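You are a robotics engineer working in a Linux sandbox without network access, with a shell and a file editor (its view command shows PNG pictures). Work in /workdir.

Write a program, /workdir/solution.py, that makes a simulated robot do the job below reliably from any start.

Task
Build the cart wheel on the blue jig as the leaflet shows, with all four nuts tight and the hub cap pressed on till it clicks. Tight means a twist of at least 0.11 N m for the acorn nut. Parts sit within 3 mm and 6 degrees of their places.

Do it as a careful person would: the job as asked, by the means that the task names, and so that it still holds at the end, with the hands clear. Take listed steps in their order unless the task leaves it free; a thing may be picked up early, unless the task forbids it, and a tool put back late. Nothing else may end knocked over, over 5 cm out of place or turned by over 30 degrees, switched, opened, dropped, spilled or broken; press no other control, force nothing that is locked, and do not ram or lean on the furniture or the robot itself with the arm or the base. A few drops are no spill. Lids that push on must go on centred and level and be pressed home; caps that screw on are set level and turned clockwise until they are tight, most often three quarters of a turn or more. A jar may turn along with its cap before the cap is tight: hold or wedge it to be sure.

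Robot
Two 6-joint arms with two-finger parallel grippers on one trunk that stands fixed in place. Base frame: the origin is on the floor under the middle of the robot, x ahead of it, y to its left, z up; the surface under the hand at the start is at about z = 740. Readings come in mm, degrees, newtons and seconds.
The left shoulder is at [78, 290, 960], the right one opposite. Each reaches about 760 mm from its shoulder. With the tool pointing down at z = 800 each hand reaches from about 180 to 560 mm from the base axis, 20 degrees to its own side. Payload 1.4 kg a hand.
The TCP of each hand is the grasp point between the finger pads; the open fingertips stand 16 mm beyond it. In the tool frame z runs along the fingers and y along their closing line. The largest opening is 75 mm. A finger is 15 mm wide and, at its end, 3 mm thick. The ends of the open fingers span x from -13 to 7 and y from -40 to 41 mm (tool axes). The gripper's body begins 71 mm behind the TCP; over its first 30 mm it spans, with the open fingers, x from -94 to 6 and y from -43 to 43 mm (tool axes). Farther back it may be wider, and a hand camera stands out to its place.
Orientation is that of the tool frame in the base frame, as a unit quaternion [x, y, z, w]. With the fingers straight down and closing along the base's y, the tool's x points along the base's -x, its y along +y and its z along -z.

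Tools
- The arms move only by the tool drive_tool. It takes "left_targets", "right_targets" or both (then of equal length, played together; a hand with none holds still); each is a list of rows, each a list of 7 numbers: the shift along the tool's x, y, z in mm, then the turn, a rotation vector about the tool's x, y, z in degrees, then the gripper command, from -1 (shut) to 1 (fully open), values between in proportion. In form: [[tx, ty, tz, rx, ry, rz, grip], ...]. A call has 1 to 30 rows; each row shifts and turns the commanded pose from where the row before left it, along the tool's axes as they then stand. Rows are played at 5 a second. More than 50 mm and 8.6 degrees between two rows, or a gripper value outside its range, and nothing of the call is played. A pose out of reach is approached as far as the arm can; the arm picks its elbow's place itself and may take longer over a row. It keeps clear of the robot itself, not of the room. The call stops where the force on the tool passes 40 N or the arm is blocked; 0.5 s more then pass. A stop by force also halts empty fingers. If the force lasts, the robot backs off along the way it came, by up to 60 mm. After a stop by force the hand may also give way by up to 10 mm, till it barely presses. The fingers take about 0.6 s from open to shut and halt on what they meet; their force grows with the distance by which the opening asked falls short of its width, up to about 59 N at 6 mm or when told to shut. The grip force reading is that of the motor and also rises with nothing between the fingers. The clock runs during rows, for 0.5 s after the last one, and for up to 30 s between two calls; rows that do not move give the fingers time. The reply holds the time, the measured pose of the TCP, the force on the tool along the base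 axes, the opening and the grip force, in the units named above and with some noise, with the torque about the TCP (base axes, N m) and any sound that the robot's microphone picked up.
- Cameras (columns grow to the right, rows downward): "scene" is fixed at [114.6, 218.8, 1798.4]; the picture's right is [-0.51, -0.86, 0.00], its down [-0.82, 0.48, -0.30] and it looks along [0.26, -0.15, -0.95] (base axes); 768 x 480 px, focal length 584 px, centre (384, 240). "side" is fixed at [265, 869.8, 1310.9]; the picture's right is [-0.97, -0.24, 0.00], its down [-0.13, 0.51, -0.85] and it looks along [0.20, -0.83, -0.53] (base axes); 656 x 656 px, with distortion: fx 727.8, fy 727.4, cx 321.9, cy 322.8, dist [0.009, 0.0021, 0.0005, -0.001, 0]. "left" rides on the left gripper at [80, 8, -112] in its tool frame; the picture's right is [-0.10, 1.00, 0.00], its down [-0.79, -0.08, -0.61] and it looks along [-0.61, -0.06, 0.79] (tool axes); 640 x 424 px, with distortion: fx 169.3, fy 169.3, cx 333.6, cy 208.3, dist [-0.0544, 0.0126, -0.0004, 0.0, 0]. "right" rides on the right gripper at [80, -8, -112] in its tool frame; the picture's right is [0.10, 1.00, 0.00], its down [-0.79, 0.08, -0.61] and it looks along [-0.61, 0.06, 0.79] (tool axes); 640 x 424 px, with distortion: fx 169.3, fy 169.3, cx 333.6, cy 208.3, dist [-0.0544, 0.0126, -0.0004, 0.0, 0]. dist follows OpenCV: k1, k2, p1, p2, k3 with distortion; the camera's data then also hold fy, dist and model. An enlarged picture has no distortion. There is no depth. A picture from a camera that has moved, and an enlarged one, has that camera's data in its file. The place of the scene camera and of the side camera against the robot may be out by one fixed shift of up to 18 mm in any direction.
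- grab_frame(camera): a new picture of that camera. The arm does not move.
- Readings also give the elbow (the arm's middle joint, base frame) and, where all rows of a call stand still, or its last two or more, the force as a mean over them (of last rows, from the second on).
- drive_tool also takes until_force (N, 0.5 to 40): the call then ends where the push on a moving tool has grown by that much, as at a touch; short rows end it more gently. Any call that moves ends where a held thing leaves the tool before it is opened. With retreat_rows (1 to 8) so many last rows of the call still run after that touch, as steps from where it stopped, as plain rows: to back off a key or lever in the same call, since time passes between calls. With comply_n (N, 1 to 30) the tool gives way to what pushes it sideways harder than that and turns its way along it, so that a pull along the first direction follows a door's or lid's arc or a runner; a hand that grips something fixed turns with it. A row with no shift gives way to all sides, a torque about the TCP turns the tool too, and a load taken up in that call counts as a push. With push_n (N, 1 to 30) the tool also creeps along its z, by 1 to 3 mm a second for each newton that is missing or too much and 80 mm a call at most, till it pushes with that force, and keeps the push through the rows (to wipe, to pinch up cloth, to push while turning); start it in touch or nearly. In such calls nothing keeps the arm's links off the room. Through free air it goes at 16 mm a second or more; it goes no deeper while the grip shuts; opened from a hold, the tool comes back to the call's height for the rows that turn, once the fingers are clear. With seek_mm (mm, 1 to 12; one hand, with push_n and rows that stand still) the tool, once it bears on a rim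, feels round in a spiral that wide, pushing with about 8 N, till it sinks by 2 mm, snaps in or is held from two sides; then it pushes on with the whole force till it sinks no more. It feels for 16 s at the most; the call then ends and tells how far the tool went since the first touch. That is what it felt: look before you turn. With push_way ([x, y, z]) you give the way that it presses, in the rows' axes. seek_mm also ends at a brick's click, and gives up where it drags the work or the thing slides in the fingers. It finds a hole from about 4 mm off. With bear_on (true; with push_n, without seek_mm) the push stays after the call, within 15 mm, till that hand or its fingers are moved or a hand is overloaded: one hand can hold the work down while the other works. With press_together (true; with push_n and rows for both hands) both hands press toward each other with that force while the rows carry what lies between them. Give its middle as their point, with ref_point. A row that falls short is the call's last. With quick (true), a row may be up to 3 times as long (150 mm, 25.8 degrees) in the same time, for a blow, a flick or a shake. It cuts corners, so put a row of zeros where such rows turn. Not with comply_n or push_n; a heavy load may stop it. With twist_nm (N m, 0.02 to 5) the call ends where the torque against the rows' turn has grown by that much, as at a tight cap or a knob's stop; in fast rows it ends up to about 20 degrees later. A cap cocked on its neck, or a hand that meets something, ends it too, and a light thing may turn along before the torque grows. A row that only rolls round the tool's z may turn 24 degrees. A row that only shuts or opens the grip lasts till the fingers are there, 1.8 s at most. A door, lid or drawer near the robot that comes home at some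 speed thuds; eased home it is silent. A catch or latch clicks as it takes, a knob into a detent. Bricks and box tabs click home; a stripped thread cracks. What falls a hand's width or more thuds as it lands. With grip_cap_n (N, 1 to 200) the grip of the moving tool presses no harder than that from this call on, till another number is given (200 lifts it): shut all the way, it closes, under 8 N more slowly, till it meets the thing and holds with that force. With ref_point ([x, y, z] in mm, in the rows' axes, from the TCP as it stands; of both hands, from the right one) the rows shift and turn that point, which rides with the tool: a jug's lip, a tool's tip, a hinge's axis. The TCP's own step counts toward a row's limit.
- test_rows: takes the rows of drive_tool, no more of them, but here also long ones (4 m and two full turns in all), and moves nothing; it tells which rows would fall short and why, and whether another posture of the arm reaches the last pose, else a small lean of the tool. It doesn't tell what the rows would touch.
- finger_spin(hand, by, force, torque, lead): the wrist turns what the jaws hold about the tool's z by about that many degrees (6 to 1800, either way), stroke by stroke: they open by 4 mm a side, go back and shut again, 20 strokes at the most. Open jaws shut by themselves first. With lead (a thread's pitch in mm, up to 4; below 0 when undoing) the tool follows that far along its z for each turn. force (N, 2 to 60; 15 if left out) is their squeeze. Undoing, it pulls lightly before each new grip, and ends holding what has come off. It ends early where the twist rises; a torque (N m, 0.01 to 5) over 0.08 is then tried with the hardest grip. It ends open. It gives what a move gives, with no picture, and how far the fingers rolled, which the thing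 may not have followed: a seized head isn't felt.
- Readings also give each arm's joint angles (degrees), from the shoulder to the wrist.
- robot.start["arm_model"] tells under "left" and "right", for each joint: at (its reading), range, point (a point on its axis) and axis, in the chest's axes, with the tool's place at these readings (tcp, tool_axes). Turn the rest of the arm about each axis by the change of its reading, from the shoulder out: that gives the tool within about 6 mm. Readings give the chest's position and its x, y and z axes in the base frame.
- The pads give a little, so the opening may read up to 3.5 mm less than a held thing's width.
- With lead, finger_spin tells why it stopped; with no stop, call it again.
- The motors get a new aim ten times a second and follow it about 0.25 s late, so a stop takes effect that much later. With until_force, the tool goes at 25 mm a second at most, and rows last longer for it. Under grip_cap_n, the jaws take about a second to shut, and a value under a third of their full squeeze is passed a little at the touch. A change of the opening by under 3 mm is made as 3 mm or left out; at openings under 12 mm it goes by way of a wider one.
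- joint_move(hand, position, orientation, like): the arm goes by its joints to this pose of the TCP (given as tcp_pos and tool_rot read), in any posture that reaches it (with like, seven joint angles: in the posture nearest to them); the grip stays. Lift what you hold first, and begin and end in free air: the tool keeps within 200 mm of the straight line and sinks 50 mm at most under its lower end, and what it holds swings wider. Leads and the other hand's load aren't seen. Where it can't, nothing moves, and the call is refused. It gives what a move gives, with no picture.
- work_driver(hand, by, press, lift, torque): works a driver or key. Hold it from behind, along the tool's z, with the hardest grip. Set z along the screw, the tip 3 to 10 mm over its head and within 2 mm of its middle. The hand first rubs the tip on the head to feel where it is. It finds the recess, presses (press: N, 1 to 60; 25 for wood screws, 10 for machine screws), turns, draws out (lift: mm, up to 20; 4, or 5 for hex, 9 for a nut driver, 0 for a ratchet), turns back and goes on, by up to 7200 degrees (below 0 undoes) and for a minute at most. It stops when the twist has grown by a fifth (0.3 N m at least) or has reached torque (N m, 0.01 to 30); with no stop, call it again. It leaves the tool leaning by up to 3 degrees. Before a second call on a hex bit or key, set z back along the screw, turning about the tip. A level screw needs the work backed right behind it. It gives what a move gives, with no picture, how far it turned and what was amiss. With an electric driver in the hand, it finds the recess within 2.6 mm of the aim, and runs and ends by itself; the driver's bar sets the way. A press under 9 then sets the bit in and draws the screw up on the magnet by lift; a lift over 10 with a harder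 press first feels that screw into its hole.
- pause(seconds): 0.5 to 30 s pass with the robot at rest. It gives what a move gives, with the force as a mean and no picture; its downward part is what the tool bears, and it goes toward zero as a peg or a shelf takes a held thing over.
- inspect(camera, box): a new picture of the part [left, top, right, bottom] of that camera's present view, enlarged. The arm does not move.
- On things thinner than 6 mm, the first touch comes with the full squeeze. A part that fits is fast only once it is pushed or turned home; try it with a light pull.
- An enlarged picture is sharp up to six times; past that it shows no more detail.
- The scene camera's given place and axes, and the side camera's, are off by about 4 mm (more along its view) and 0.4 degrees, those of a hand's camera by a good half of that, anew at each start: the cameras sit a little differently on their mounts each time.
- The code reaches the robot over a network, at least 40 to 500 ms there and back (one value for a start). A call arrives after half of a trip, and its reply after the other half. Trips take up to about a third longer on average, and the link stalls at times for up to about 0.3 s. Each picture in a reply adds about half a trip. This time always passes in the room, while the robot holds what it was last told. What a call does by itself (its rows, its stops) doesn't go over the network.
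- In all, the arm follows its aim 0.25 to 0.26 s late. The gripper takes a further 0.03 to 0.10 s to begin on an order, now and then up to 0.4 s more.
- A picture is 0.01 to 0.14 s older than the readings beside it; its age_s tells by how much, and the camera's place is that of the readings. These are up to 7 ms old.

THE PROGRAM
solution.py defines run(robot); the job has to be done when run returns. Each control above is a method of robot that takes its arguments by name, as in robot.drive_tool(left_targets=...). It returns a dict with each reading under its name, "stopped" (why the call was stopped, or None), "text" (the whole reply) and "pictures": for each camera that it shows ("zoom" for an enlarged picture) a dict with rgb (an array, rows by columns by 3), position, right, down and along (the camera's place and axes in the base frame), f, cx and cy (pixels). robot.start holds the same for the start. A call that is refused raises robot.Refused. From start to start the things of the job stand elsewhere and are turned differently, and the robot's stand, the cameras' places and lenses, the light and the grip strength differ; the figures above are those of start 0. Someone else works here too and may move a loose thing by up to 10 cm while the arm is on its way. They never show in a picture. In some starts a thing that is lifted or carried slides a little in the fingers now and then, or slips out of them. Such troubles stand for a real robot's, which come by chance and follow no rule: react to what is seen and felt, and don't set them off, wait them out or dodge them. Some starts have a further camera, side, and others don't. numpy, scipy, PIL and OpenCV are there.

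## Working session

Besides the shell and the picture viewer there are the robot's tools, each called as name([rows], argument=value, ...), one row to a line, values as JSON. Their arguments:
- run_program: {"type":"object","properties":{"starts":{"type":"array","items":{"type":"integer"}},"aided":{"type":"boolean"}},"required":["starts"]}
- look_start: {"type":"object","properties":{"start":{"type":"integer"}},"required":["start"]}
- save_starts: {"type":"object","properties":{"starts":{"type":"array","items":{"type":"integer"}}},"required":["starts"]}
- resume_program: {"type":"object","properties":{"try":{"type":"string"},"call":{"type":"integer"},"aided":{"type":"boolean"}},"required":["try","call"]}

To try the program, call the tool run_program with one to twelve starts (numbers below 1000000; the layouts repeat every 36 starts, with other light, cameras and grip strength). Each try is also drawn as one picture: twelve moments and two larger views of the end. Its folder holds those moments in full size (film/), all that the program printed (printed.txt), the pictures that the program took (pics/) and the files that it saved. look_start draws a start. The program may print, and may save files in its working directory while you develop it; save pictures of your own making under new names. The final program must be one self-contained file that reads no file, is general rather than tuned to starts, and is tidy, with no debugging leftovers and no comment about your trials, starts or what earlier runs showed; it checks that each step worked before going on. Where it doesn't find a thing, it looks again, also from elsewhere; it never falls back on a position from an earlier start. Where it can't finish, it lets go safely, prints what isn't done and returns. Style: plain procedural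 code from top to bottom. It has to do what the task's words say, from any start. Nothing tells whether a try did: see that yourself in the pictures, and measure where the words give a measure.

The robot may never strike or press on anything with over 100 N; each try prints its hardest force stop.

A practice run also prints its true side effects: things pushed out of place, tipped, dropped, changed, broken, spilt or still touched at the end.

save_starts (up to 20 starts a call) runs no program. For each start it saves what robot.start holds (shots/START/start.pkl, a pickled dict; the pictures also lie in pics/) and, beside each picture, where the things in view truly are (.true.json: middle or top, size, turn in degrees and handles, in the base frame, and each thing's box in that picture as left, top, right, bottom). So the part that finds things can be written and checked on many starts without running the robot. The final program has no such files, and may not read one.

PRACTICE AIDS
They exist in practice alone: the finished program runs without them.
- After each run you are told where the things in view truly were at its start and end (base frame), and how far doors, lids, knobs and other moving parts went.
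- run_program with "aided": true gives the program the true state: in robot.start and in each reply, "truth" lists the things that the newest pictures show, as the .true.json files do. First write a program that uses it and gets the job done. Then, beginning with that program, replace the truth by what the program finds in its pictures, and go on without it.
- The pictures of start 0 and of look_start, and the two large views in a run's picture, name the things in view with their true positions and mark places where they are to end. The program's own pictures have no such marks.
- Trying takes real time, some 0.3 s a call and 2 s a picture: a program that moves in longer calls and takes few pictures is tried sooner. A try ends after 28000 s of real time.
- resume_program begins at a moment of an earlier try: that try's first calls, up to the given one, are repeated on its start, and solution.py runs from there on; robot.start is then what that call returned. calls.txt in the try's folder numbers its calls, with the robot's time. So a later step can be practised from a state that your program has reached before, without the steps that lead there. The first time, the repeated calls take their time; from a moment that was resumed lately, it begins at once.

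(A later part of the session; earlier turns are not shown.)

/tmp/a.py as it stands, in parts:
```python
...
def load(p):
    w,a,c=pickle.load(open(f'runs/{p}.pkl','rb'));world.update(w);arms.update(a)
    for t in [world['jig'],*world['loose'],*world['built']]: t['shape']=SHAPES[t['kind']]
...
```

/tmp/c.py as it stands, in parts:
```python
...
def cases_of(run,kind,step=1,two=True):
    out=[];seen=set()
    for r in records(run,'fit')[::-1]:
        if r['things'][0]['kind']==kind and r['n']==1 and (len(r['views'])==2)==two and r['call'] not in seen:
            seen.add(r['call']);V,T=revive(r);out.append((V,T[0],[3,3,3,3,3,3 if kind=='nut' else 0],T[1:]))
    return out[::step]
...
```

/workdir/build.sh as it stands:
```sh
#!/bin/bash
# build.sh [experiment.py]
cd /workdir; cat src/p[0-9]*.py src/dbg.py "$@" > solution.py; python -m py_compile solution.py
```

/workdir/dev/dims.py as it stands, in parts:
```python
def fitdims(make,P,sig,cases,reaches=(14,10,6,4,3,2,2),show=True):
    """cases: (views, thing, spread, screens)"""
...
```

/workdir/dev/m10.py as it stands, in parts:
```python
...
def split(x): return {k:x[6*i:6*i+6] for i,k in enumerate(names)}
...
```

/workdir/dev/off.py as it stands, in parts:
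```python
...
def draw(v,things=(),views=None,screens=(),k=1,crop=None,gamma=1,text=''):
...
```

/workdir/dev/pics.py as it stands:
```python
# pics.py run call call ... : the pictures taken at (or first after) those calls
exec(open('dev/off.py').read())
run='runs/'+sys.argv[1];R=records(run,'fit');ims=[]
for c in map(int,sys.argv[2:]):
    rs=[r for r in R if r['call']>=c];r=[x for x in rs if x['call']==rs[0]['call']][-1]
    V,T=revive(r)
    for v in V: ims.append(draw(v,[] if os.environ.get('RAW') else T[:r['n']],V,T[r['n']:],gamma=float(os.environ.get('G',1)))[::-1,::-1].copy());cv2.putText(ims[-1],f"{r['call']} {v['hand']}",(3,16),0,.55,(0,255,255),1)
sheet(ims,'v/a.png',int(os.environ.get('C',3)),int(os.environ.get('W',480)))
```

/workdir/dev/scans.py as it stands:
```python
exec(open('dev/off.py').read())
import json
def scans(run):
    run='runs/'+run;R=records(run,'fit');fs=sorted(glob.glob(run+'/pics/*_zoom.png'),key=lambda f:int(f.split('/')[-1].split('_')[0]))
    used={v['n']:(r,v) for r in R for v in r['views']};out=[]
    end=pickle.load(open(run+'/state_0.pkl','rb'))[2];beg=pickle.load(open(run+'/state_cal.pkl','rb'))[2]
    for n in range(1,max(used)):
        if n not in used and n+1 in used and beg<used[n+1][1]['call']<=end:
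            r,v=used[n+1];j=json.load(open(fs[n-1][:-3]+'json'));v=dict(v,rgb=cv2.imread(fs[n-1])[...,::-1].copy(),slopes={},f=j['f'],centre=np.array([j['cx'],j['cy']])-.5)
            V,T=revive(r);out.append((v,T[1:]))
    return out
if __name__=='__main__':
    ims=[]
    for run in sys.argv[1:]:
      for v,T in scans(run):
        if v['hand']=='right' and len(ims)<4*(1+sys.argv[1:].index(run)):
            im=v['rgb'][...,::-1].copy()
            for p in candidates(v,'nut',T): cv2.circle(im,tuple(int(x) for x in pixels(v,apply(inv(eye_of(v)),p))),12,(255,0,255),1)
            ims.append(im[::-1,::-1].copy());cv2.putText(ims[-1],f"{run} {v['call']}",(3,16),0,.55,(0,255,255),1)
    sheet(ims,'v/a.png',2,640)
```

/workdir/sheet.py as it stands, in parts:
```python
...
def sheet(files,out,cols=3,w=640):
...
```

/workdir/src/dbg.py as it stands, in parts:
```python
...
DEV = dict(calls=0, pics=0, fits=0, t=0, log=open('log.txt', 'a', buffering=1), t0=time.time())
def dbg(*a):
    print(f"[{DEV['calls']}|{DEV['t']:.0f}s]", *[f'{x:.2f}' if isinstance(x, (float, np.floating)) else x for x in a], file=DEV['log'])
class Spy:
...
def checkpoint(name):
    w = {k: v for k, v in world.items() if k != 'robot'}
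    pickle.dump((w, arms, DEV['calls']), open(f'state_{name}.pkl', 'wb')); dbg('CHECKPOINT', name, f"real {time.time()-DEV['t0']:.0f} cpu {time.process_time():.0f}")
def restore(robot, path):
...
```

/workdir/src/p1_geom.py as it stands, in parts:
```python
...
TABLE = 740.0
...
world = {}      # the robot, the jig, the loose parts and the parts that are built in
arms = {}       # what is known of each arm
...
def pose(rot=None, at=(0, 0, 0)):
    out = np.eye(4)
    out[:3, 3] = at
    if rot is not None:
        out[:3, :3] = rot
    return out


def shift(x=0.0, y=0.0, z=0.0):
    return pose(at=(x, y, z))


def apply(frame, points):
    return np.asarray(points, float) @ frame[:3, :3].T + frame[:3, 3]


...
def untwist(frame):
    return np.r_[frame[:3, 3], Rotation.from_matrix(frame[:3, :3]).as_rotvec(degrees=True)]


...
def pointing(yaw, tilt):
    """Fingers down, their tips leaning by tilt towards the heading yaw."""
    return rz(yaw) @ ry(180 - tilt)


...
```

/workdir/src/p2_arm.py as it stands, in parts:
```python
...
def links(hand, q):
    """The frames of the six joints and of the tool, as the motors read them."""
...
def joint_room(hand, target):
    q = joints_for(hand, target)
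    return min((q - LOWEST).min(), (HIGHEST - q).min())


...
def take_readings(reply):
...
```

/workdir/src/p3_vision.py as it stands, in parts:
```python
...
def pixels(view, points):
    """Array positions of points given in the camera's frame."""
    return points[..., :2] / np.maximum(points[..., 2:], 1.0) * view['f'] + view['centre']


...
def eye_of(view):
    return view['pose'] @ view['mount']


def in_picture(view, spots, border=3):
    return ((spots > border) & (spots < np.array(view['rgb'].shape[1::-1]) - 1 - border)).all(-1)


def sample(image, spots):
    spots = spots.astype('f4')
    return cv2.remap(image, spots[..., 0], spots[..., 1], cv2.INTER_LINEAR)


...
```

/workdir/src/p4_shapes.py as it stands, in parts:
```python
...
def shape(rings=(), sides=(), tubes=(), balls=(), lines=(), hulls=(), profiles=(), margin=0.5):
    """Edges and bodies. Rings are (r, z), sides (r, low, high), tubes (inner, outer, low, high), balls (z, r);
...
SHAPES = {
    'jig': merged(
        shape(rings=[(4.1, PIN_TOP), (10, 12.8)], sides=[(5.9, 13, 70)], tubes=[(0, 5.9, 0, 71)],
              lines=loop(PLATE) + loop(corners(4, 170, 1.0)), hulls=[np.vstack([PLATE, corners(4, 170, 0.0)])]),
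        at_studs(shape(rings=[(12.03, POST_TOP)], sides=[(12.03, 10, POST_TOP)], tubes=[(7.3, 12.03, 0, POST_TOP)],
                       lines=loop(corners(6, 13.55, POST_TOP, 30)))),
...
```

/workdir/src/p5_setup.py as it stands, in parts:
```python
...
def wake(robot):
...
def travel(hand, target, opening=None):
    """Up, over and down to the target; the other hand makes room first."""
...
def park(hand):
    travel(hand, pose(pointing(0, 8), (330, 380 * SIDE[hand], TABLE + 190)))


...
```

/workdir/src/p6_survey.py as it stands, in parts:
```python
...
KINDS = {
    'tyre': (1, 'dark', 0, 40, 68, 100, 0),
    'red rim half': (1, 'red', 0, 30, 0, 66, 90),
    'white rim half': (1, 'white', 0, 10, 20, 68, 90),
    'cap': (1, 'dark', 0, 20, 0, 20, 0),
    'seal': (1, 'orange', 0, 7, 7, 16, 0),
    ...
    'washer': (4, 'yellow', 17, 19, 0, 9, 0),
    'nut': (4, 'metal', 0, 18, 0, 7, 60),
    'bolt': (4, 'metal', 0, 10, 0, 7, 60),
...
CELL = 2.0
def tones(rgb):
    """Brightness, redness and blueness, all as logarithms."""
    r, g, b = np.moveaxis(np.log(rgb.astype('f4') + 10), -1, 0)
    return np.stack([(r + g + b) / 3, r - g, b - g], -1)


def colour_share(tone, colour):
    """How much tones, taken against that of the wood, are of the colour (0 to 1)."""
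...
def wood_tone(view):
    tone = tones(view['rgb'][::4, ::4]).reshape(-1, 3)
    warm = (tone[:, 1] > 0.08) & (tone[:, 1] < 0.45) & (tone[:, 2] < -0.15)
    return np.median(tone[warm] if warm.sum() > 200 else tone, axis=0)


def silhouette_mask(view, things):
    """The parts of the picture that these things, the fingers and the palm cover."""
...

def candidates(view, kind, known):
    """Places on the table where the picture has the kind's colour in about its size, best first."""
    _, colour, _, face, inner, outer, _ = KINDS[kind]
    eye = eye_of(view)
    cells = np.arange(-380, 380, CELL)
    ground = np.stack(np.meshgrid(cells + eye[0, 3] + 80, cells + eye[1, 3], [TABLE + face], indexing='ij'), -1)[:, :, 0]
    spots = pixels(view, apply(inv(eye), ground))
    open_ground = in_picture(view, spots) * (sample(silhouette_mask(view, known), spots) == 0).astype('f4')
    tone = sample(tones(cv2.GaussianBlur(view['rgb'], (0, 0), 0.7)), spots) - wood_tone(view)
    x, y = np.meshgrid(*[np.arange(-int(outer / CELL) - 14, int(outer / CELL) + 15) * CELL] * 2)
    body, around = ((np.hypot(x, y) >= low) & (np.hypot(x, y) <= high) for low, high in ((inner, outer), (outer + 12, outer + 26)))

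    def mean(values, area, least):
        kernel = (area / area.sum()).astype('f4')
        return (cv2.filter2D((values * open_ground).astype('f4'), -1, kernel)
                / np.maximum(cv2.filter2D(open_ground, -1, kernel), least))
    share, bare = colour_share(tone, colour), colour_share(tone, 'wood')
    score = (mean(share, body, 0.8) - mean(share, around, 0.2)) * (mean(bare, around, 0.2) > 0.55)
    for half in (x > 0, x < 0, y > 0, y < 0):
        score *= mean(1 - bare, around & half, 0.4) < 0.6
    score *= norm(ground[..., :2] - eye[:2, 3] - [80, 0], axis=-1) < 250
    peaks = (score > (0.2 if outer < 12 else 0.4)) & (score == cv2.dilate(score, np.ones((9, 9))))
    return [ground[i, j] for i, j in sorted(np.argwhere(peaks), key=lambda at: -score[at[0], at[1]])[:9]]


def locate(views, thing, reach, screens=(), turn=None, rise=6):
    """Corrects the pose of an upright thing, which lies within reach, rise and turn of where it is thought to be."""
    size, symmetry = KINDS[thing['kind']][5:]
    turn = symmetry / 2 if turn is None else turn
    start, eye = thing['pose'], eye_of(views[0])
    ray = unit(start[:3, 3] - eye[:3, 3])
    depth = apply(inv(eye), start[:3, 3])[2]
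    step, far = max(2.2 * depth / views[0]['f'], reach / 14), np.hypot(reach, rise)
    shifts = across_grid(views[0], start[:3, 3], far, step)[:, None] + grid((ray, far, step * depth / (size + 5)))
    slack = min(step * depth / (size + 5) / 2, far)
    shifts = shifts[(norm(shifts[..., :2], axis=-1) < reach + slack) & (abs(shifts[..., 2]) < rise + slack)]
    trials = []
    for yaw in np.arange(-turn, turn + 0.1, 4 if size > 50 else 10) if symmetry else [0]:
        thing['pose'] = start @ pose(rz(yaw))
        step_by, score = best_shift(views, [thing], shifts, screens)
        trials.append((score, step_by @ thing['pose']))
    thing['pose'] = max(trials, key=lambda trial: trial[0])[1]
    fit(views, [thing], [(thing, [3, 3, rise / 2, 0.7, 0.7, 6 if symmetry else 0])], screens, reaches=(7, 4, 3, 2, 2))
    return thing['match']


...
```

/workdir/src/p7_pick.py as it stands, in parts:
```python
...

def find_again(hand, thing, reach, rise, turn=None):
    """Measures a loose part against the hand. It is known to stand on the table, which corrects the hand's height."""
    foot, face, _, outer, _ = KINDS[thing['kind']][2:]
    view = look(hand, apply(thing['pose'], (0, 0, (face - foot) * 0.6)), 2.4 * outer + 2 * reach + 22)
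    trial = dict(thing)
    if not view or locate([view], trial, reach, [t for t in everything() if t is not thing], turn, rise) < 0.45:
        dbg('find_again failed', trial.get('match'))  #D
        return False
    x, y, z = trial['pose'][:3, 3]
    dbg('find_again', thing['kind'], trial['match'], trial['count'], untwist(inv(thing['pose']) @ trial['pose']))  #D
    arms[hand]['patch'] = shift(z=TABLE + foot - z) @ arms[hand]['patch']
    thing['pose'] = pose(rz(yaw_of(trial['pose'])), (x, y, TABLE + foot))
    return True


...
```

View /workdir/v/a.png

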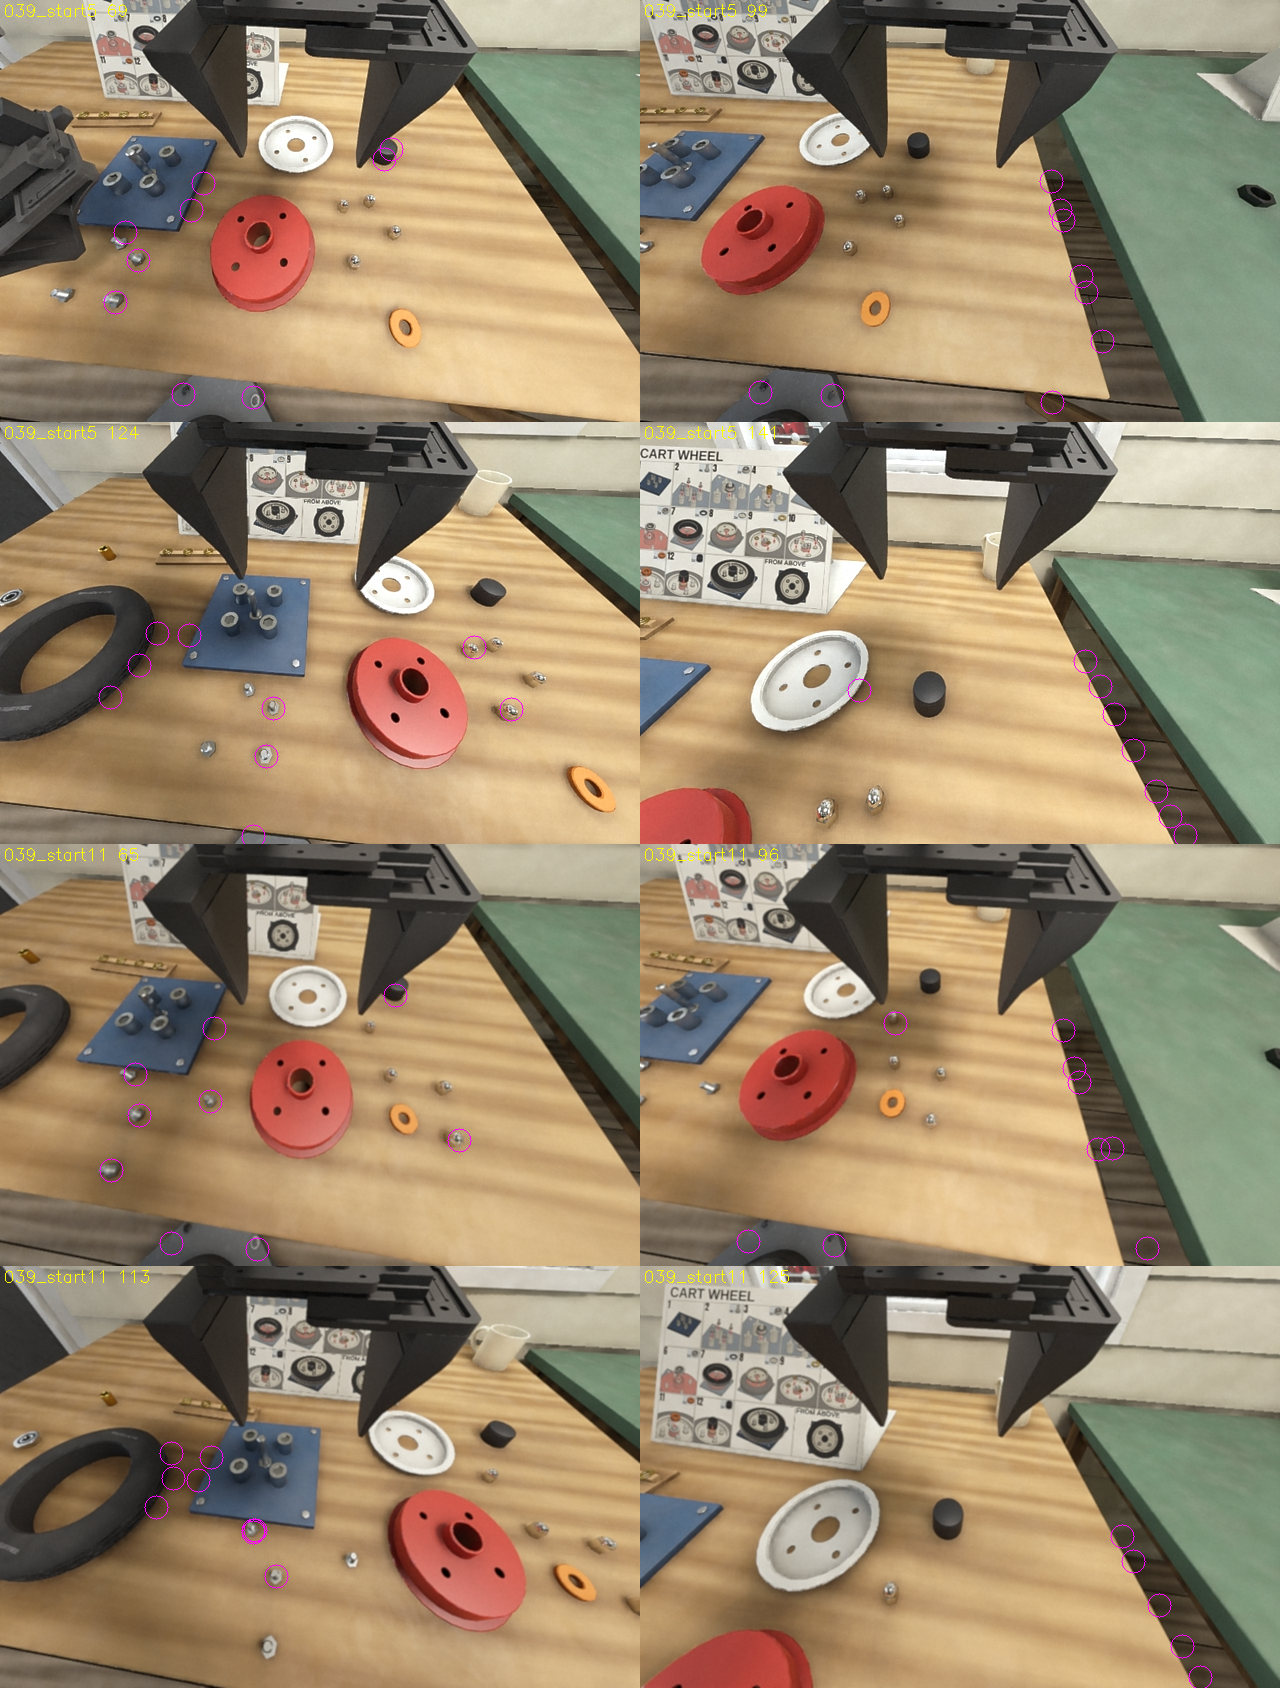

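```bash
cd /workdir && python - <<'E'
p='src/p6_survey.py'; s=open(p).read()
a=s.index("def candidates("); b=s.index("def locate(")
s=s[:a]+'''def table_map(view, known):
    """The picture as a map of the table: the cells' places, tones against the wood, and which cells lie open to view."""
    eye, cells = eye_of(view), np.arange(-380, 380, CELL)
    ground = np.stack(np.meshgrid(cells + eye[0, 3] + 80, cells + eye[1, 3], [TABLE + 10], indexing='ij'), -1)[:, :, 0]
    spots = pixels(view, apply(inv(eye), ground))
    tone = sample(tones(cv2.GaussianBlur(view['rgb'], (0, 0), 0.7)), spots) - wood_tone(view)
    wood = (colour_share(tone, 'wood') > 0.5) & (tone[..., 0] > -0.55) & in_picture(view, spots)
    _, labels, stats, _ = cv2.connectedComponentsWithStats(cv2.morphologyEx(wood.astype('u1'), cv2.MORPH_OPEN, np.ones((7, 7))))
    table = np.zeros(wood.shape, 'u1')
    if len(stats) > 1:
        cv2.fillConvexPoly(table, cv2.convexHull(cv2.findNonZero((labels == 1 + stats[1:, 4].argmax()).astype('u1'))), 1)
    return ground, tone, table * (sample(silhouette_mask(view, known), spots) == 0).astype('f4')


def candidates(view, kind, known):
    """Places on the table where the picture has the kind's colour in about its size, best first."""
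    _, colour, _, face, inner, outer, _ = KINDS[kind]
    ground, tone, open_ground = table_map(view, known)
    radius = np.hypot(*np.meshgrid(*[np.arange(-int(outer / CELL) - 14, int(outer / CELL) + 15) * CELL] * 2))
    body, around = (radius >= inner) & (radius <= outer), (radius >= outer + 9) & (radius <= outer + 22)

    def mean(values, area, least):
        kernel = (area / area.sum()).astype('f4')
        return (cv2.filter2D((values * open_ground).astype('f4'), -1, kernel)
                / np.maximum(cv2.filter2D(open_ground, -1, kernel), least))
    share = colour_share(tone, colour)
    if colour == 'metal':
        usual = cv2.medianBlur(np.clip(128 + 64 * tone, 0, 255).astype('u1'), 2 * int(outer) + 1) / 64 - 2
        share = np.clip(norm((tone - usual) * [1, 2, 2], axis=-1) / 0.3 - 0.3, 0, 1)
    score = mean(share, body, 0.9) - 1.5 * mean(share, around, 0.5)
    score *= (mean(colour_share(tone, 'wood'), around, 0.3) > 0.55) & (norm(ground - ground.mean((0, 1)), axis=-1) < 260)
    peaks = (score > (0.2 if outer < 12 else 0.35)) & (score == cv2.dilate(score, np.ones((11, 11))))
    eye = eye_of(view)[:3, 3]
    return [eye + (ground[i, j] - eye) * (eye[2] - TABLE - face) / (eye[2] - TABLE - 10)
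            for i, j in sorted(np.argwhere(peaks), key=lambda at: -score[at[0], at[1]])[:9]]


'''+s[b:]
s=s.replace("'nut': (4, 'metal', 0, 18, 0, 7, 60)","'nut': (4, 'metal', 0, 12, 0, 7, 60)")
open(p,'w').write(s)
E
cat > /tmp/b.py <<'E'
exec(open('dev/scans.py').read().split("if __name__")[0])
import collections
ims=[];stat=collections.defaultdict(lambda:[0,0,0])
for s in (0,1,2,3,4,5,6,7,9,10,11,12):
    run=f'039_start{s}';w=pickle.load(open(f'runs/{run}/state_0.pkl','rb'))[0];L=w['loose']
    for t in L:t['shape']=SHAPES[t['kind']]
    S=scans(run);found=collections.defaultdict(set)
    for k,(v,T) in enumerate(S[:4]):
        im=v['rgb'][...,::-1].copy();known=[w['jig']]
        for kind in KINDS:
            C=candidates(v,kind,known)
            for p in C:
                near=[i for i,t in enumerate(L) if norm(t['pose'][:2,3]-p[:2])<22+KINDS[t['kind']][5]/5]
                for i in near:
                    if L[i]['kind']==kind: found[kind].add(i)
                if not near: stat[kind][2]+=1
                if kind in('nut','lower bearing'): cv2.circle(im,tuple(int(x) for x in pixels(v,apply(inv(eye_of(v)),p))),12 if kind=='nut' else 20,(255,0,255) if not near else (0,255,0),1)
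            if kind not in('nut','bolt'): known+=[t for t in L if t['kind']==kind]
        if s in (5,11) : ims.append(im[::-1,::-1].copy())
    for kind in KINDS:
        n=sum(t['kind']==kind for t in L);stat[kind][0]+=len(found[kind]);stat[kind][1]+=n
        if len(found[kind])<n: print(s,kind,[L[i]['pose'][:2,3] for i in range(len(L)) if L[i]['kind']==kind and i not in found[kind]])
print(dict(stat));sheet(ims,'v/a.png',2,640)
E
time python /tmp/b.py
```

```text
2 cap [array([ 707.45, -283.67])]
2 seal [array([ 376.35, -390.68])]
2 washer [array([648.92,  74.41])]
4 cap [array([ 707.51, -278.01])]
6 washer [array([635.77,  99.96])]
9 cap [array([ 693.27, -332.23])]
9 washer [array([628.09,  90.09])]
9 nut [array([ 511.53, -388.15])]
10 washer [array([655.98, 189.4 ]), array([671.85, 142.77])]
11 washer [array([612.19,  80.02])]
{'nut': [45, 46, 214], 'bolt': [48, 48, 215], 'lower bearing': [12, 12, 57], 'upper bearing': [12, 12, 57], 'tyre': [12, 12, 0], 'red rim half': [12, 12, 1], 'white rim half': [12, 12, 0], 'cap': [9, 12, 15], 'seal': [11, 12, 0], 'spacer': [12, 12, 0], 'washer': [42, 48, 0]}
real	0m59.376s
user	0m52.934s
sys	0m3.621s
```

View /workdir/v/a.png

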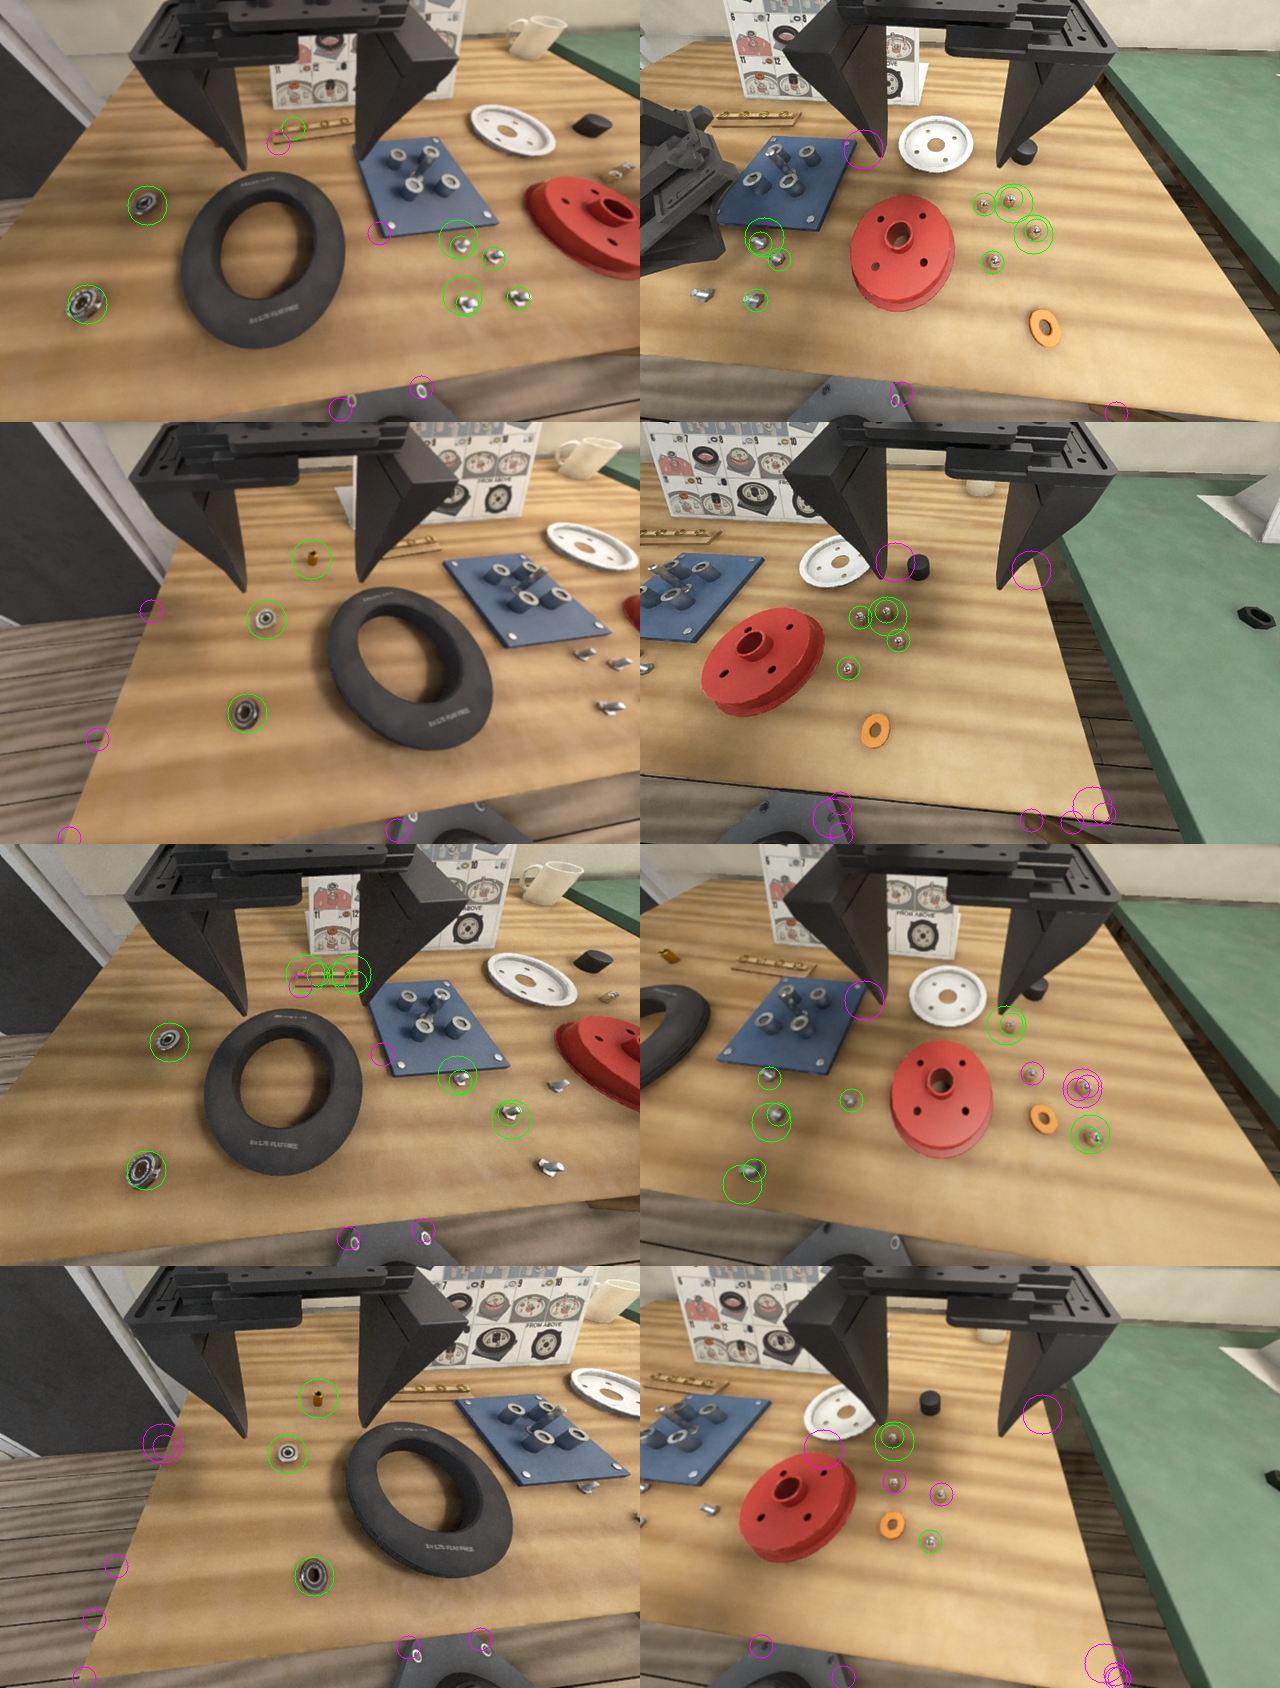

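```bash
cd /workdir && cat > dev/stats.py <<'E'
# stats.py PREFIX : per kind statistics of a batch of runs
import re,glob,sys,collections,numpy as np
np.set_printoptions(precision=1,suppress=True,linewidth=200)
D=collections.defaultdict(lambda:collections.defaultdict(list))
num=lambda s:[float(x) for x in re.findall(r'-?\d+\.?\d*',s)]
for f in sorted(glob.glob(f'runs/{sys.argv[1]}*/log.txt')):
    s=f.split('start')[1].split('/')[0]
    if s in sys.argv[2:]: continue
    kind=None;n=collections.Counter()
    for l in open(f,errors='ignore'):
        m=re.match(r'\[(\d+)\|(\d+)s\] *(.*)',l)
        if not m: continue
        c,t,x=int(m[1]),int(m[2]),m[3]
        if x.startswith('STEP'): kind=x.split("'")[1];t0=t;n=collections.Counter();step=x.split()[1];push=0
        if not kind: continue
        d=D[kind];tag=f'{s}:{c}'
        if x.startswith('enter'): n['enter']+=1
        if x.startswith('lead'): push=num(x)[0]
        if x.startswith('find_again failed'): d['lost'].append(tag)
        elif x.startswith('find_again'): d['find'].append(num(x)[0])
        if x.startswith('in hand'): v=num(x);d['hand'].append(v[1]);d['odd']+=[f'{tag} hand {v[1]} {np.array(v[3:9])}']*int(v[1]<.5 or np.linalg.norm(v[3:6])>3 or np.linalg.norm(v[6:8])>4)
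        if x.startswith('RESTS'): v=num(x);d['rest'].append(v[-1]);d['z'].append(v[2]);d['odd']+=[f'{tag} rest {v[-1]} {np.array(v[:6])}']*int(kind in('bolt','lower bearing','spacer','red rim half','washer') and (v[-1]<.5 or abs(v[2])>1 or np.hypot(*v[:2])>2))
        if x.startswith('PRESSED'): n['press']+=1
        if x.startswith('CHECKPOINT') and 'trouble' not in x: d['time'].append(t-t0);d['enter'].append(n['enter']);d['press'].append(n['press']);d['push'].append(push)
for k,d in D.items():
    print('==',k,len(d['time']),*[f"{a} {min(d[a]):.2f}/{np.median(d[a]):.2f}/{max(d[a]):.2f}" for a in('find','hand','rest','z') if d[a]],*[f"{a} {np.median(d[a]):.0f}/{max(d[a]):.0f}" for a in('time','enter','push','press') if d[a]],'lost',d['lost'])
    for o in d['odd']: print('     ',re.sub(' +',' ',o))
E
python dev/stats.py 039 5 11
```

```text
== bolt 40 find 0.49/0.88/0.98 hand 0.71/0.92/1.00 rest 0.45/0.82/0.91 z -0.05/0.01/2.30 time 52/74 enter 2/2 push 0/16 press 0/0 lost ['0:179', '10:256', '7:176']
      10:254 rest 0.45 [ 0.9 -0.9 2.3 0.9 -0.4 -0. ]
== lower bearing 10 find 0.51/0.66/0.74 hand 0.37/0.68/0.77 rest 0.14/0.61/0.66 z -0.91/0.00/1.20 time 74/82 enter 2/2 push 13/31 press 0/0 lost []
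      0:261 hand 0.73 [ 1.5 0.8 2.8 0. -0.2 0. ]
      0:295 rest 0.39 [ 0. 0. 0. 0. 0. -0.]
      1:292 rest 0.63 [-0. -0.7 1.2 1.6 0.1 0. ]
      12:259 hand 0.37 [ 0. 0. 0. 0. -0. -0.]
      12:291 rest 0.14 [ 0. 0. 0. 0. 0. -0.]
      3:290 hand 0.71 [ 2.2 1.5 1.7 0.4 -0.7 0. ]
      3:324 rest 0.42 [ 0.3 -0.5 1.1 0.3 1.9 -0. ]
      4:294 hand 0.6 [-1.2 -0.4 -4. -0.6 1.2 -0. ]
      4:339 rest 0.66 [-0.6 -0.4 1.2 0.4 0.3 -0. ]
      6:318 hand 0.77 [ 3.5 1.3 3.8 0.1 -0.7 0. ]
== spacer 9 find 0.75/0.92/0.97 hand 0.66/0.88/0.94 rest 0.31/0.80/0.87 z -0.18/-0.09/0.56 time 57/72 enter 1/2 push 1/1 press 0/0 lost []
      12:329 rest 0.31 [0. 0. 0. 0. 0. 0.]
== red rim half 6 find 0.87/0.94/0.98 hand 0.84/0.93/0.97 rest 0.93/0.94/0.95 z 0.08/0.18/0.56 time 56/80 enter 2/4 push 1/7 press 0/0 lost []
== upper bearing 6 find 0.92/0.95/0.97 hand 0.88/0.94/0.96 rest 0.91/0.93/0.97 z 4.62/5.52/7.39 time 90/98 enter 2/2 push 13/16 press 1/2 lost []
== tyre 6 find 0.92/0.97/0.99 hand 0.80/0.96/0.98 rest 0.89/0.94/0.96 z -0.18/-0.02/0.15 time 52/63 enter 2/2 push 1/1 press 0/0 lost []
      0:470 hand 0.96 [ 4.9 2.3 -0.7 1. -2.6 0. ]
      1:449 hand 0.98 [ 4.6 1.8 -0.1 0.4 -0.2 -0. ]
      3:481 hand 0.96 [ 2.9 2.3 -1.8 0.8 0.7 -0. ]
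      6:500 hand 0.97 [ 3.4 1.8 0.4 1. 0.1 -0. ]
      7:467 hand 0.96 [ 4.7 0.9 2.4 -1.6 -0.5 0. ]
      9:465 hand 0.8 [ 4.8 1.2 3. -0.7 -0.6 0. ]
== white rim half 6 find 0.91/0.94/0.97 hand 0.90/0.94/0.97 rest 0.93/0.95/0.95 z -0.39/-0.32/-0.23 time 56/71 enter 1/2 push 1/1 press 0/0 lost []
      0:507 hand 0.97 [-0.2 -3.6 -5.3 0.8 3.3 -2.1]
      1:499 hand 0.9 [ 0.1 2.1 -4.7 -2.5 2.4 4.8]
      3:532 hand 0.95 [ 6.4 -6. -3.6 -1.6 1.2 -9.7]
      6:545 hand 0.96 [ 0.8 -1.7 -4.2 -0.9 2.8 -2.6]
      7:501 hand 0.94 [-0.3 3.9 -3.8 -0.7 2.1 4.3]
      9:505 hand 0.93 [ 1.8 -2.7 -5.2 -1.9 2.7 -2.9]
== washer 22 find 0.51/0.91/0.97 hand 0.60/0.92/0.99 rest 0.56/0.90/1.00 z -0.56/-0.14/7.16 time 50/83 enter 1/2 push 1/13 press 0/0 lost []
      6:622 hand 0.6 [ 3.3 -0.5 0.4 -0.2 -1. 0. ]
      9:620 rest 0.56 [0.6 1.2 7.2 0.3 0.6 0. ]
```

```bash
cd /workdir && for s in 0 1 4; do W=210 ./lg 039_start$s | awk '/STEP 4/,/STEP 5/' | grep "lead\|led\|RESTS\|grasp (" | cut -c1-110; done; python dev/pics.py 039_start4 332 339; W=200 ./lg 039_start0 | awk -F'[][|]' '$2>=174 && $2<=190' | cut -c1-170
```

```text
[278|340s] lead 1 [0.3 -0.2 51.95 -0.16 -0.03 -0.53] [1.1 -1.9 8.4]
[279|342s] lead 1 [0.21 -0.14 51.25 -0.23 -0.15 -0.53] [1.3 -0.9 9.2]
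[280|344s] lead 4 [0.09 -0.06 48.79 -0.27 -0.21 -0.53] [-2.1 0.4 10.]
[281|346s] lead 7 [-0.02 -0.03 48.25 -0.24 -0.15 -0.51] [0.7 0.4 13.9]
[282|349s] lead 10 [-0.54 0.3 43.52 -0.32 -0.28 -0.52] [-0.6 0.5 13.2]
[283|351s] lead 10 [-0.42 0.24 41.11 -0.28 -0.22 -0.51] [-2.8 1.7 13.4]
[284|353s] lead 13 [-1.41 0.82 27.15 0.01 0.33 -0.45] [0.6 -0.8 14.7]
[285|355s] lead 13 [-1.81 1.1 13.55 -0.02 0.28 -0.45] [0.3 0.1 14.3]
[286|357s] lead 13 [-1.99 1.31 -0.7 0.03 0.34 -0.5] [0.1 0.1 13.5]
[289|360s] lead 13 [-0.08 0.17 -0.64 -0.11 0.14 -0.51] [-0.8 0.1 15.2]
[295|365s] RESTS lower bearing [0. 0. 0. 0. 0. -0.] 0.39
[275|345s] lead 1 [0.28 -0.09 53.57 0.68 -0.59 -1.63] [1.7 -0.1 6.5]
[276|348s] lead 4 [-0.21 0.03 50.98 0.67 -0.52 -1.67] [-1.6 0.7 10.]
[277|350s] lead 7 [-0.75 -0.07 48.48 0.6 -0.43 -1.69] [-2.9 1.6 12.8]
[278|352s] lead 10 [-1.26 0.31 38.15 0.69 -0.29 -1.69] [0.2 0.3 11.6]
[279|354s] lead 10 [-1.27 0.27 30.61 0.65 -0.32 -1.69] [-2.3 1.4 12.9]
[280|357s] lead 10 [-1.25 0.21 22.47 0.67 -0.26 -1.66] [0.5 0.5 12.1]
[281|359s] lead 10 [-1.44 0.06 13.76 0.62 -0.2 -1.75] [-0.7 -0.4 13.1]
[282|361s] lead 10 [-1.42 0.07 5.91 0.61 -0.21 -1.75] [-1.2 1.7 13.2]
[283|363s] lead 10 [-1.58 -0.08 -0.42 0.65 -0.02 -1.76] [-0.9 1.5 13.1]
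[286|366s] lead 10 [0.38 -0.62 0.42 0.07 -0.49 -1.48] [-4. 3. 13.4]
[292|371s] RESTS lower bearing [-0.01 -0.73 1.2 1.56 0.14 0.] 0.63
[321|421s] lead 1 [-0.17 -0.24 54.15 -0.28 -2.25 -7.53] [-4.1 2.1 4.4]
[322|423s] lead 4 [-0.3 -0.42 52.7 -0.28 -1.31 -7.59] [-3.7 3.2 7.7]
[323|425s] lead 7 [-1.31 -1.24 49.31 -0.45 -0.87 -7.66] [-3.8 2.4 10.9]
[324|427s] lead 10 [-2.28 -1.75 46.53 -0.58 -0.51 -7.7] [-2.3 1.7 14.7]
[325|430s] lead 13 [-3.13 -1.61 38.99 -0.67 0.08 -7.73] [-2.1 2. 15.7]
[326|432s] lead 13 [-2.96 -2.7 29.99 -1.01 0.22 -7.81] [-0.5 0.5 14.8]
[327|434s] lead 13 [-3.33 -2.69 20.65 -1.1 0.24 -7.83] [0.6 0.7 14.6]
[328|436s] lead 13 [-2.98 -2.4 12.82 -1.1 0.37 -7.82] [0.3 1.2 15.9]
[329|439s] lead 13 [-3.13 -2.38 5.25 -1.13 0.34 -7.79] [0.3 -0.3 15.]
[330|441s] lead 13 [-3.44 -2.32 -0.93 -1.2 0.6 -7.76] [-2.7 2.6 14.6]
[333|444s] lead 13 [0.2 -1.27 -0.67 -0.83 0.66 -7.72] [1.4 -0.2 17.2]
[339|449s] RESTS lower bearing [-0.55 -0.42 1.16 0.42 0.34 -0.] 0.66
[177|210s] sight 219 [('jig', 0.94, 518), ('bol', 0.77, 92)] [0.08 0.2 -0.03 0.03 0.27 0.02] [0.05 0.22 0.03] [0.41 -0.06 1.06]
[177|210s] RESTS bolt [0.17 0.13 -0.03 0.16 0.21 0.02] 0.77
[177|210s] CHECKPOINT 2 real 364 cpu 31
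[177|210s] STEP 2 ('bolt', (-28.28, -28.28))
[177|210s] grasp bolt ((-1.9951787893719088), 'right', (60), 18, 0)
[179|216s] find_again failed 0.09
[183|224s] identify [390.43 83.78 750.] [('lower bearing', 0.14, 95), ('upper bearing', 0.15, 107), ('nut', 0.32, 59), ('bolt', 0.82, 54)]
[183|224s] grasp bolt ((-2.017113148897344), 'left', (-10), 18, 0)
[185|229s] find_again bolt 0.74 85 [1.24 1.85 -0.56 0.09 0.05 1.42]
[185|229s] grasp bolt ((-2.011119701410309), 'left', (-10), 18, 0)
[188|232s] find_again bolt 0.82 98 [0.12 -1.74 1.13 0.03 0.04 0.16]
[190|234s] find_again bolt 0.91 114 [-0.67 -0.08 -0.56 -0.08 0.03 0.19]
```

View /workdir/v/a.png

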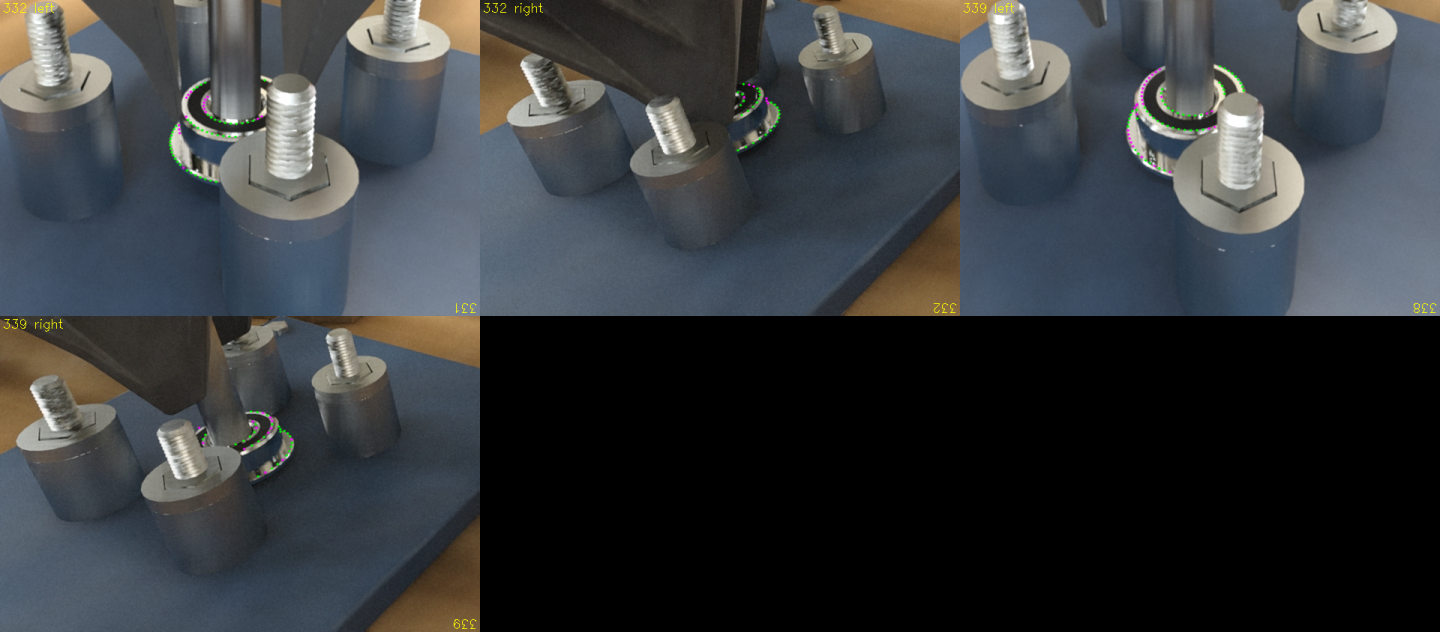

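```bash
cd /workdir && cat dev/dims.py; cat > /tmp/d.py <<'E'
exec(open('/tmp/c.py').read().split("if __name__")[0])
C=[]
for s in (0,1,3,4,6,7,9,10):
    c=[x for x in cases_of(f'039_start{s}','lower bearing',1,False) if x[1]['count']>150][:2]+[x for x in cases_of(f'039_start{s}','lower bearing',1,True) if x[1]['holder']][-2:-1]
    C+=[(V,t,[3,3,3,2,2,0],S) for V,t,_,S in c]
print(len(C))
f=lambda P: shape(rings=[(P['Rf'],P['zf']),(P['r1'],12),(P['r2'],12),(P['r3'],P['z3'])],sides=[(P['R'],4,11)],tubes=[(6.2,14,0,11.2),(6.2,16.3,0.6,2)])
P=fitdims(f,dict(Rf=16.5,zf=.5,r1=11.8,r2=8.55,r3=6.7,z3=12,R=14),{'*':.5},C,reaches=(8,6,4,3,2,2))
ims=[draw(c[0][0],[c[1]],c[0],c[3],k=2,crop=c[1])[::-1,::-1].copy() for c in C[:12]]
sheet(ims,'v/a.png',4,400)
E
python /tmp/d.py
cat > dev/e_body.py <<'E'
def run(robot):
    wake(Spy(robot)); r=robot; hand='right'; rng=np.random.default_rng(0); out=[]
    park('left'); park('right')
    def test(poses):
        here=links(hand,arms[hand]['aim'])[-1]; rows=[]
        for p in poses: rows.append([*map(float,untwist(inv(here)@p)),1.0]); here=p
        return r.test_rows(right_targets=rows)['text']
    for i in range(260):
        p=pose(pointing(rng.uniform(-70,90),rng.uniform(0,45)),(rng.uniform(240,380),rng.uniform(-480,120),rng.uniform(755,900)))
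        if joint_room(hand,p)<3: continue
        out.append((p,test([shift(z=max(0,900-p[2,3]))@p,p])))
    pickle.dump(out,open('body.pkl','wb'))
    a=arms[hand]
    def lag(tag): dbg(tag,a['aim']-a['q'])
    lag('parked')
    travel(hand,pose(pointing(50,18),(150,-165,840))); lag('short'); dbg(DEV['reply']['text'])
    travel(hand,pose(pointing(0,18),(350,-300,900))); lag('after')
    q=a['q']; t=links(hand,q)[-1]
    reply=world['robot'].joint_move(hand=hand,position=[float(x) for x in t[:3,3]],orientation=[float(x) for x in Rotation.from_matrix(t[:3,:3]).as_quat()],like=[float(x) for x in np.insert(q,2,0)])
    dbg(reply['text']); take_readings(reply); a['aim']=q; lag('joint_move')
    for spot in ((450,-100,900),(350,-400,850),(450,-100,900)):
        travel(hand,pose(pointing(0,18),spot)); lag('then')
E
./build.sh dev/e_body.py
```

```text
def fitdims(make,P,sig,cases,reaches=(14,10,6,4,3,2,2),show=True):
    """cases: (views, thing, spread, screens)"""
    keys=[k for k in P if sig.get(k,sig['*'])>0];P=dict(P);P0=dict(P);n=len(keys)
    start=[c[1]['pose'].copy() for c in cases]
    for reach in reaches:
        S=make(P);dS=[make({**P,k:P[k]+1e-5}) for k in keys];R=[];
        for ci,(views,t,spread,screens) in enumerate(cases):
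            t['shape']=S
            for v in views:
                sc=list(screens)+([fingers_of(u) for u in views] if t['kind']!='fingers' else [])
                pts,spots,nor=visible_edges(v,t,views,sc)
                if not len(pts): continue
                eye=eye_of(v);pl=place_of(t,views);le=apply(inv(pl),eye[:3,3]);sp=7*norm(le)/v['f'];allp=outline(S,le,sp)[0]
                idx=norm(apply(inv(pl),pts)[:,None]-allp[None],axis=2).argmin(1)
                seen=apply(inv(eye),pts);pull=(np.c_[nor,-(nor*seen[:,:2]).sum(1)/seen[:,2]]*v['f']/seen[:,2:])@eye[:3,:3].T
                J=np.zeros((len(pts),n+6*len(cases)))
                for j,s in enumerate(dS):
                    o=outline(s,le,sp)[0]
                    if o.shape==allp.shape: J[:,j]=(((o-allp)[idx]/1e-5)@pl[:3,:3].T*pull).sum(1)
                J[:,n+6*ci:n+6*ci+6]=pose_rows(pl,pts,pull);R.append((J,*nearest_edges(v,spots,nor,reach)))
        J,d,w=(np.concatenate(c) for c in zip(*R))
        firm=np.r_[[sig.get(k,sig['*']) for k in keys],np.concatenate([np.maximum(c[2],1e-3) for c in cases])]**-2.
        back=np.r_[[P0[k]-P[k] for k in keys],-np.concatenate([untwist(inv(s)@c[1]['pose']) for s,c in zip(start,cases)])]
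        x=np.zeros(len(firm));b=max(reach/3,.8)
        for _ in range(6):
            W=.3*w/(1+((d-J@x)/b)**2)**2/b**2;H=J.T@(J*W[:,None])+np.diag(firm);x=np.linalg.solve(H,J.T@(W*d)+firm*back)
        for k,dx in zip(keys,x): P[k]+=dx
        for ci,c in enumerate(cases): c[1]['pose']=c[1]['pose']@twist(x[n+6*ci:n+6*ci+6])
    sd=np.sqrt(np.diag(inv(H)))
    if show: print(' '.join(f'{k}={P[k]:.2f}({s:.2f})' for k,s in zip(keys,sd)),'match %.2f'%(w*(abs(d-J@x)<1.3)).mean())
    for c in cases: c[1]['shape']=make(P)
    return P
24
Rf=16.47(0.02) zf=0.30(0.03) r1=11.77(0.01) r2=8.47(0.01) r3=7.04(0.01) z3=11.95(0.01) R=13.85(0.03) match 0.93
```

run_program(starts=[2])

```text
start 2: the program ran to its end; ended at 107 s after 241 calls; force stops 0; side effects: none; picture: runs/040_start2/film.png
truly, at the start (base frame, mm): 
truly, at the end (base frame, mm):
```

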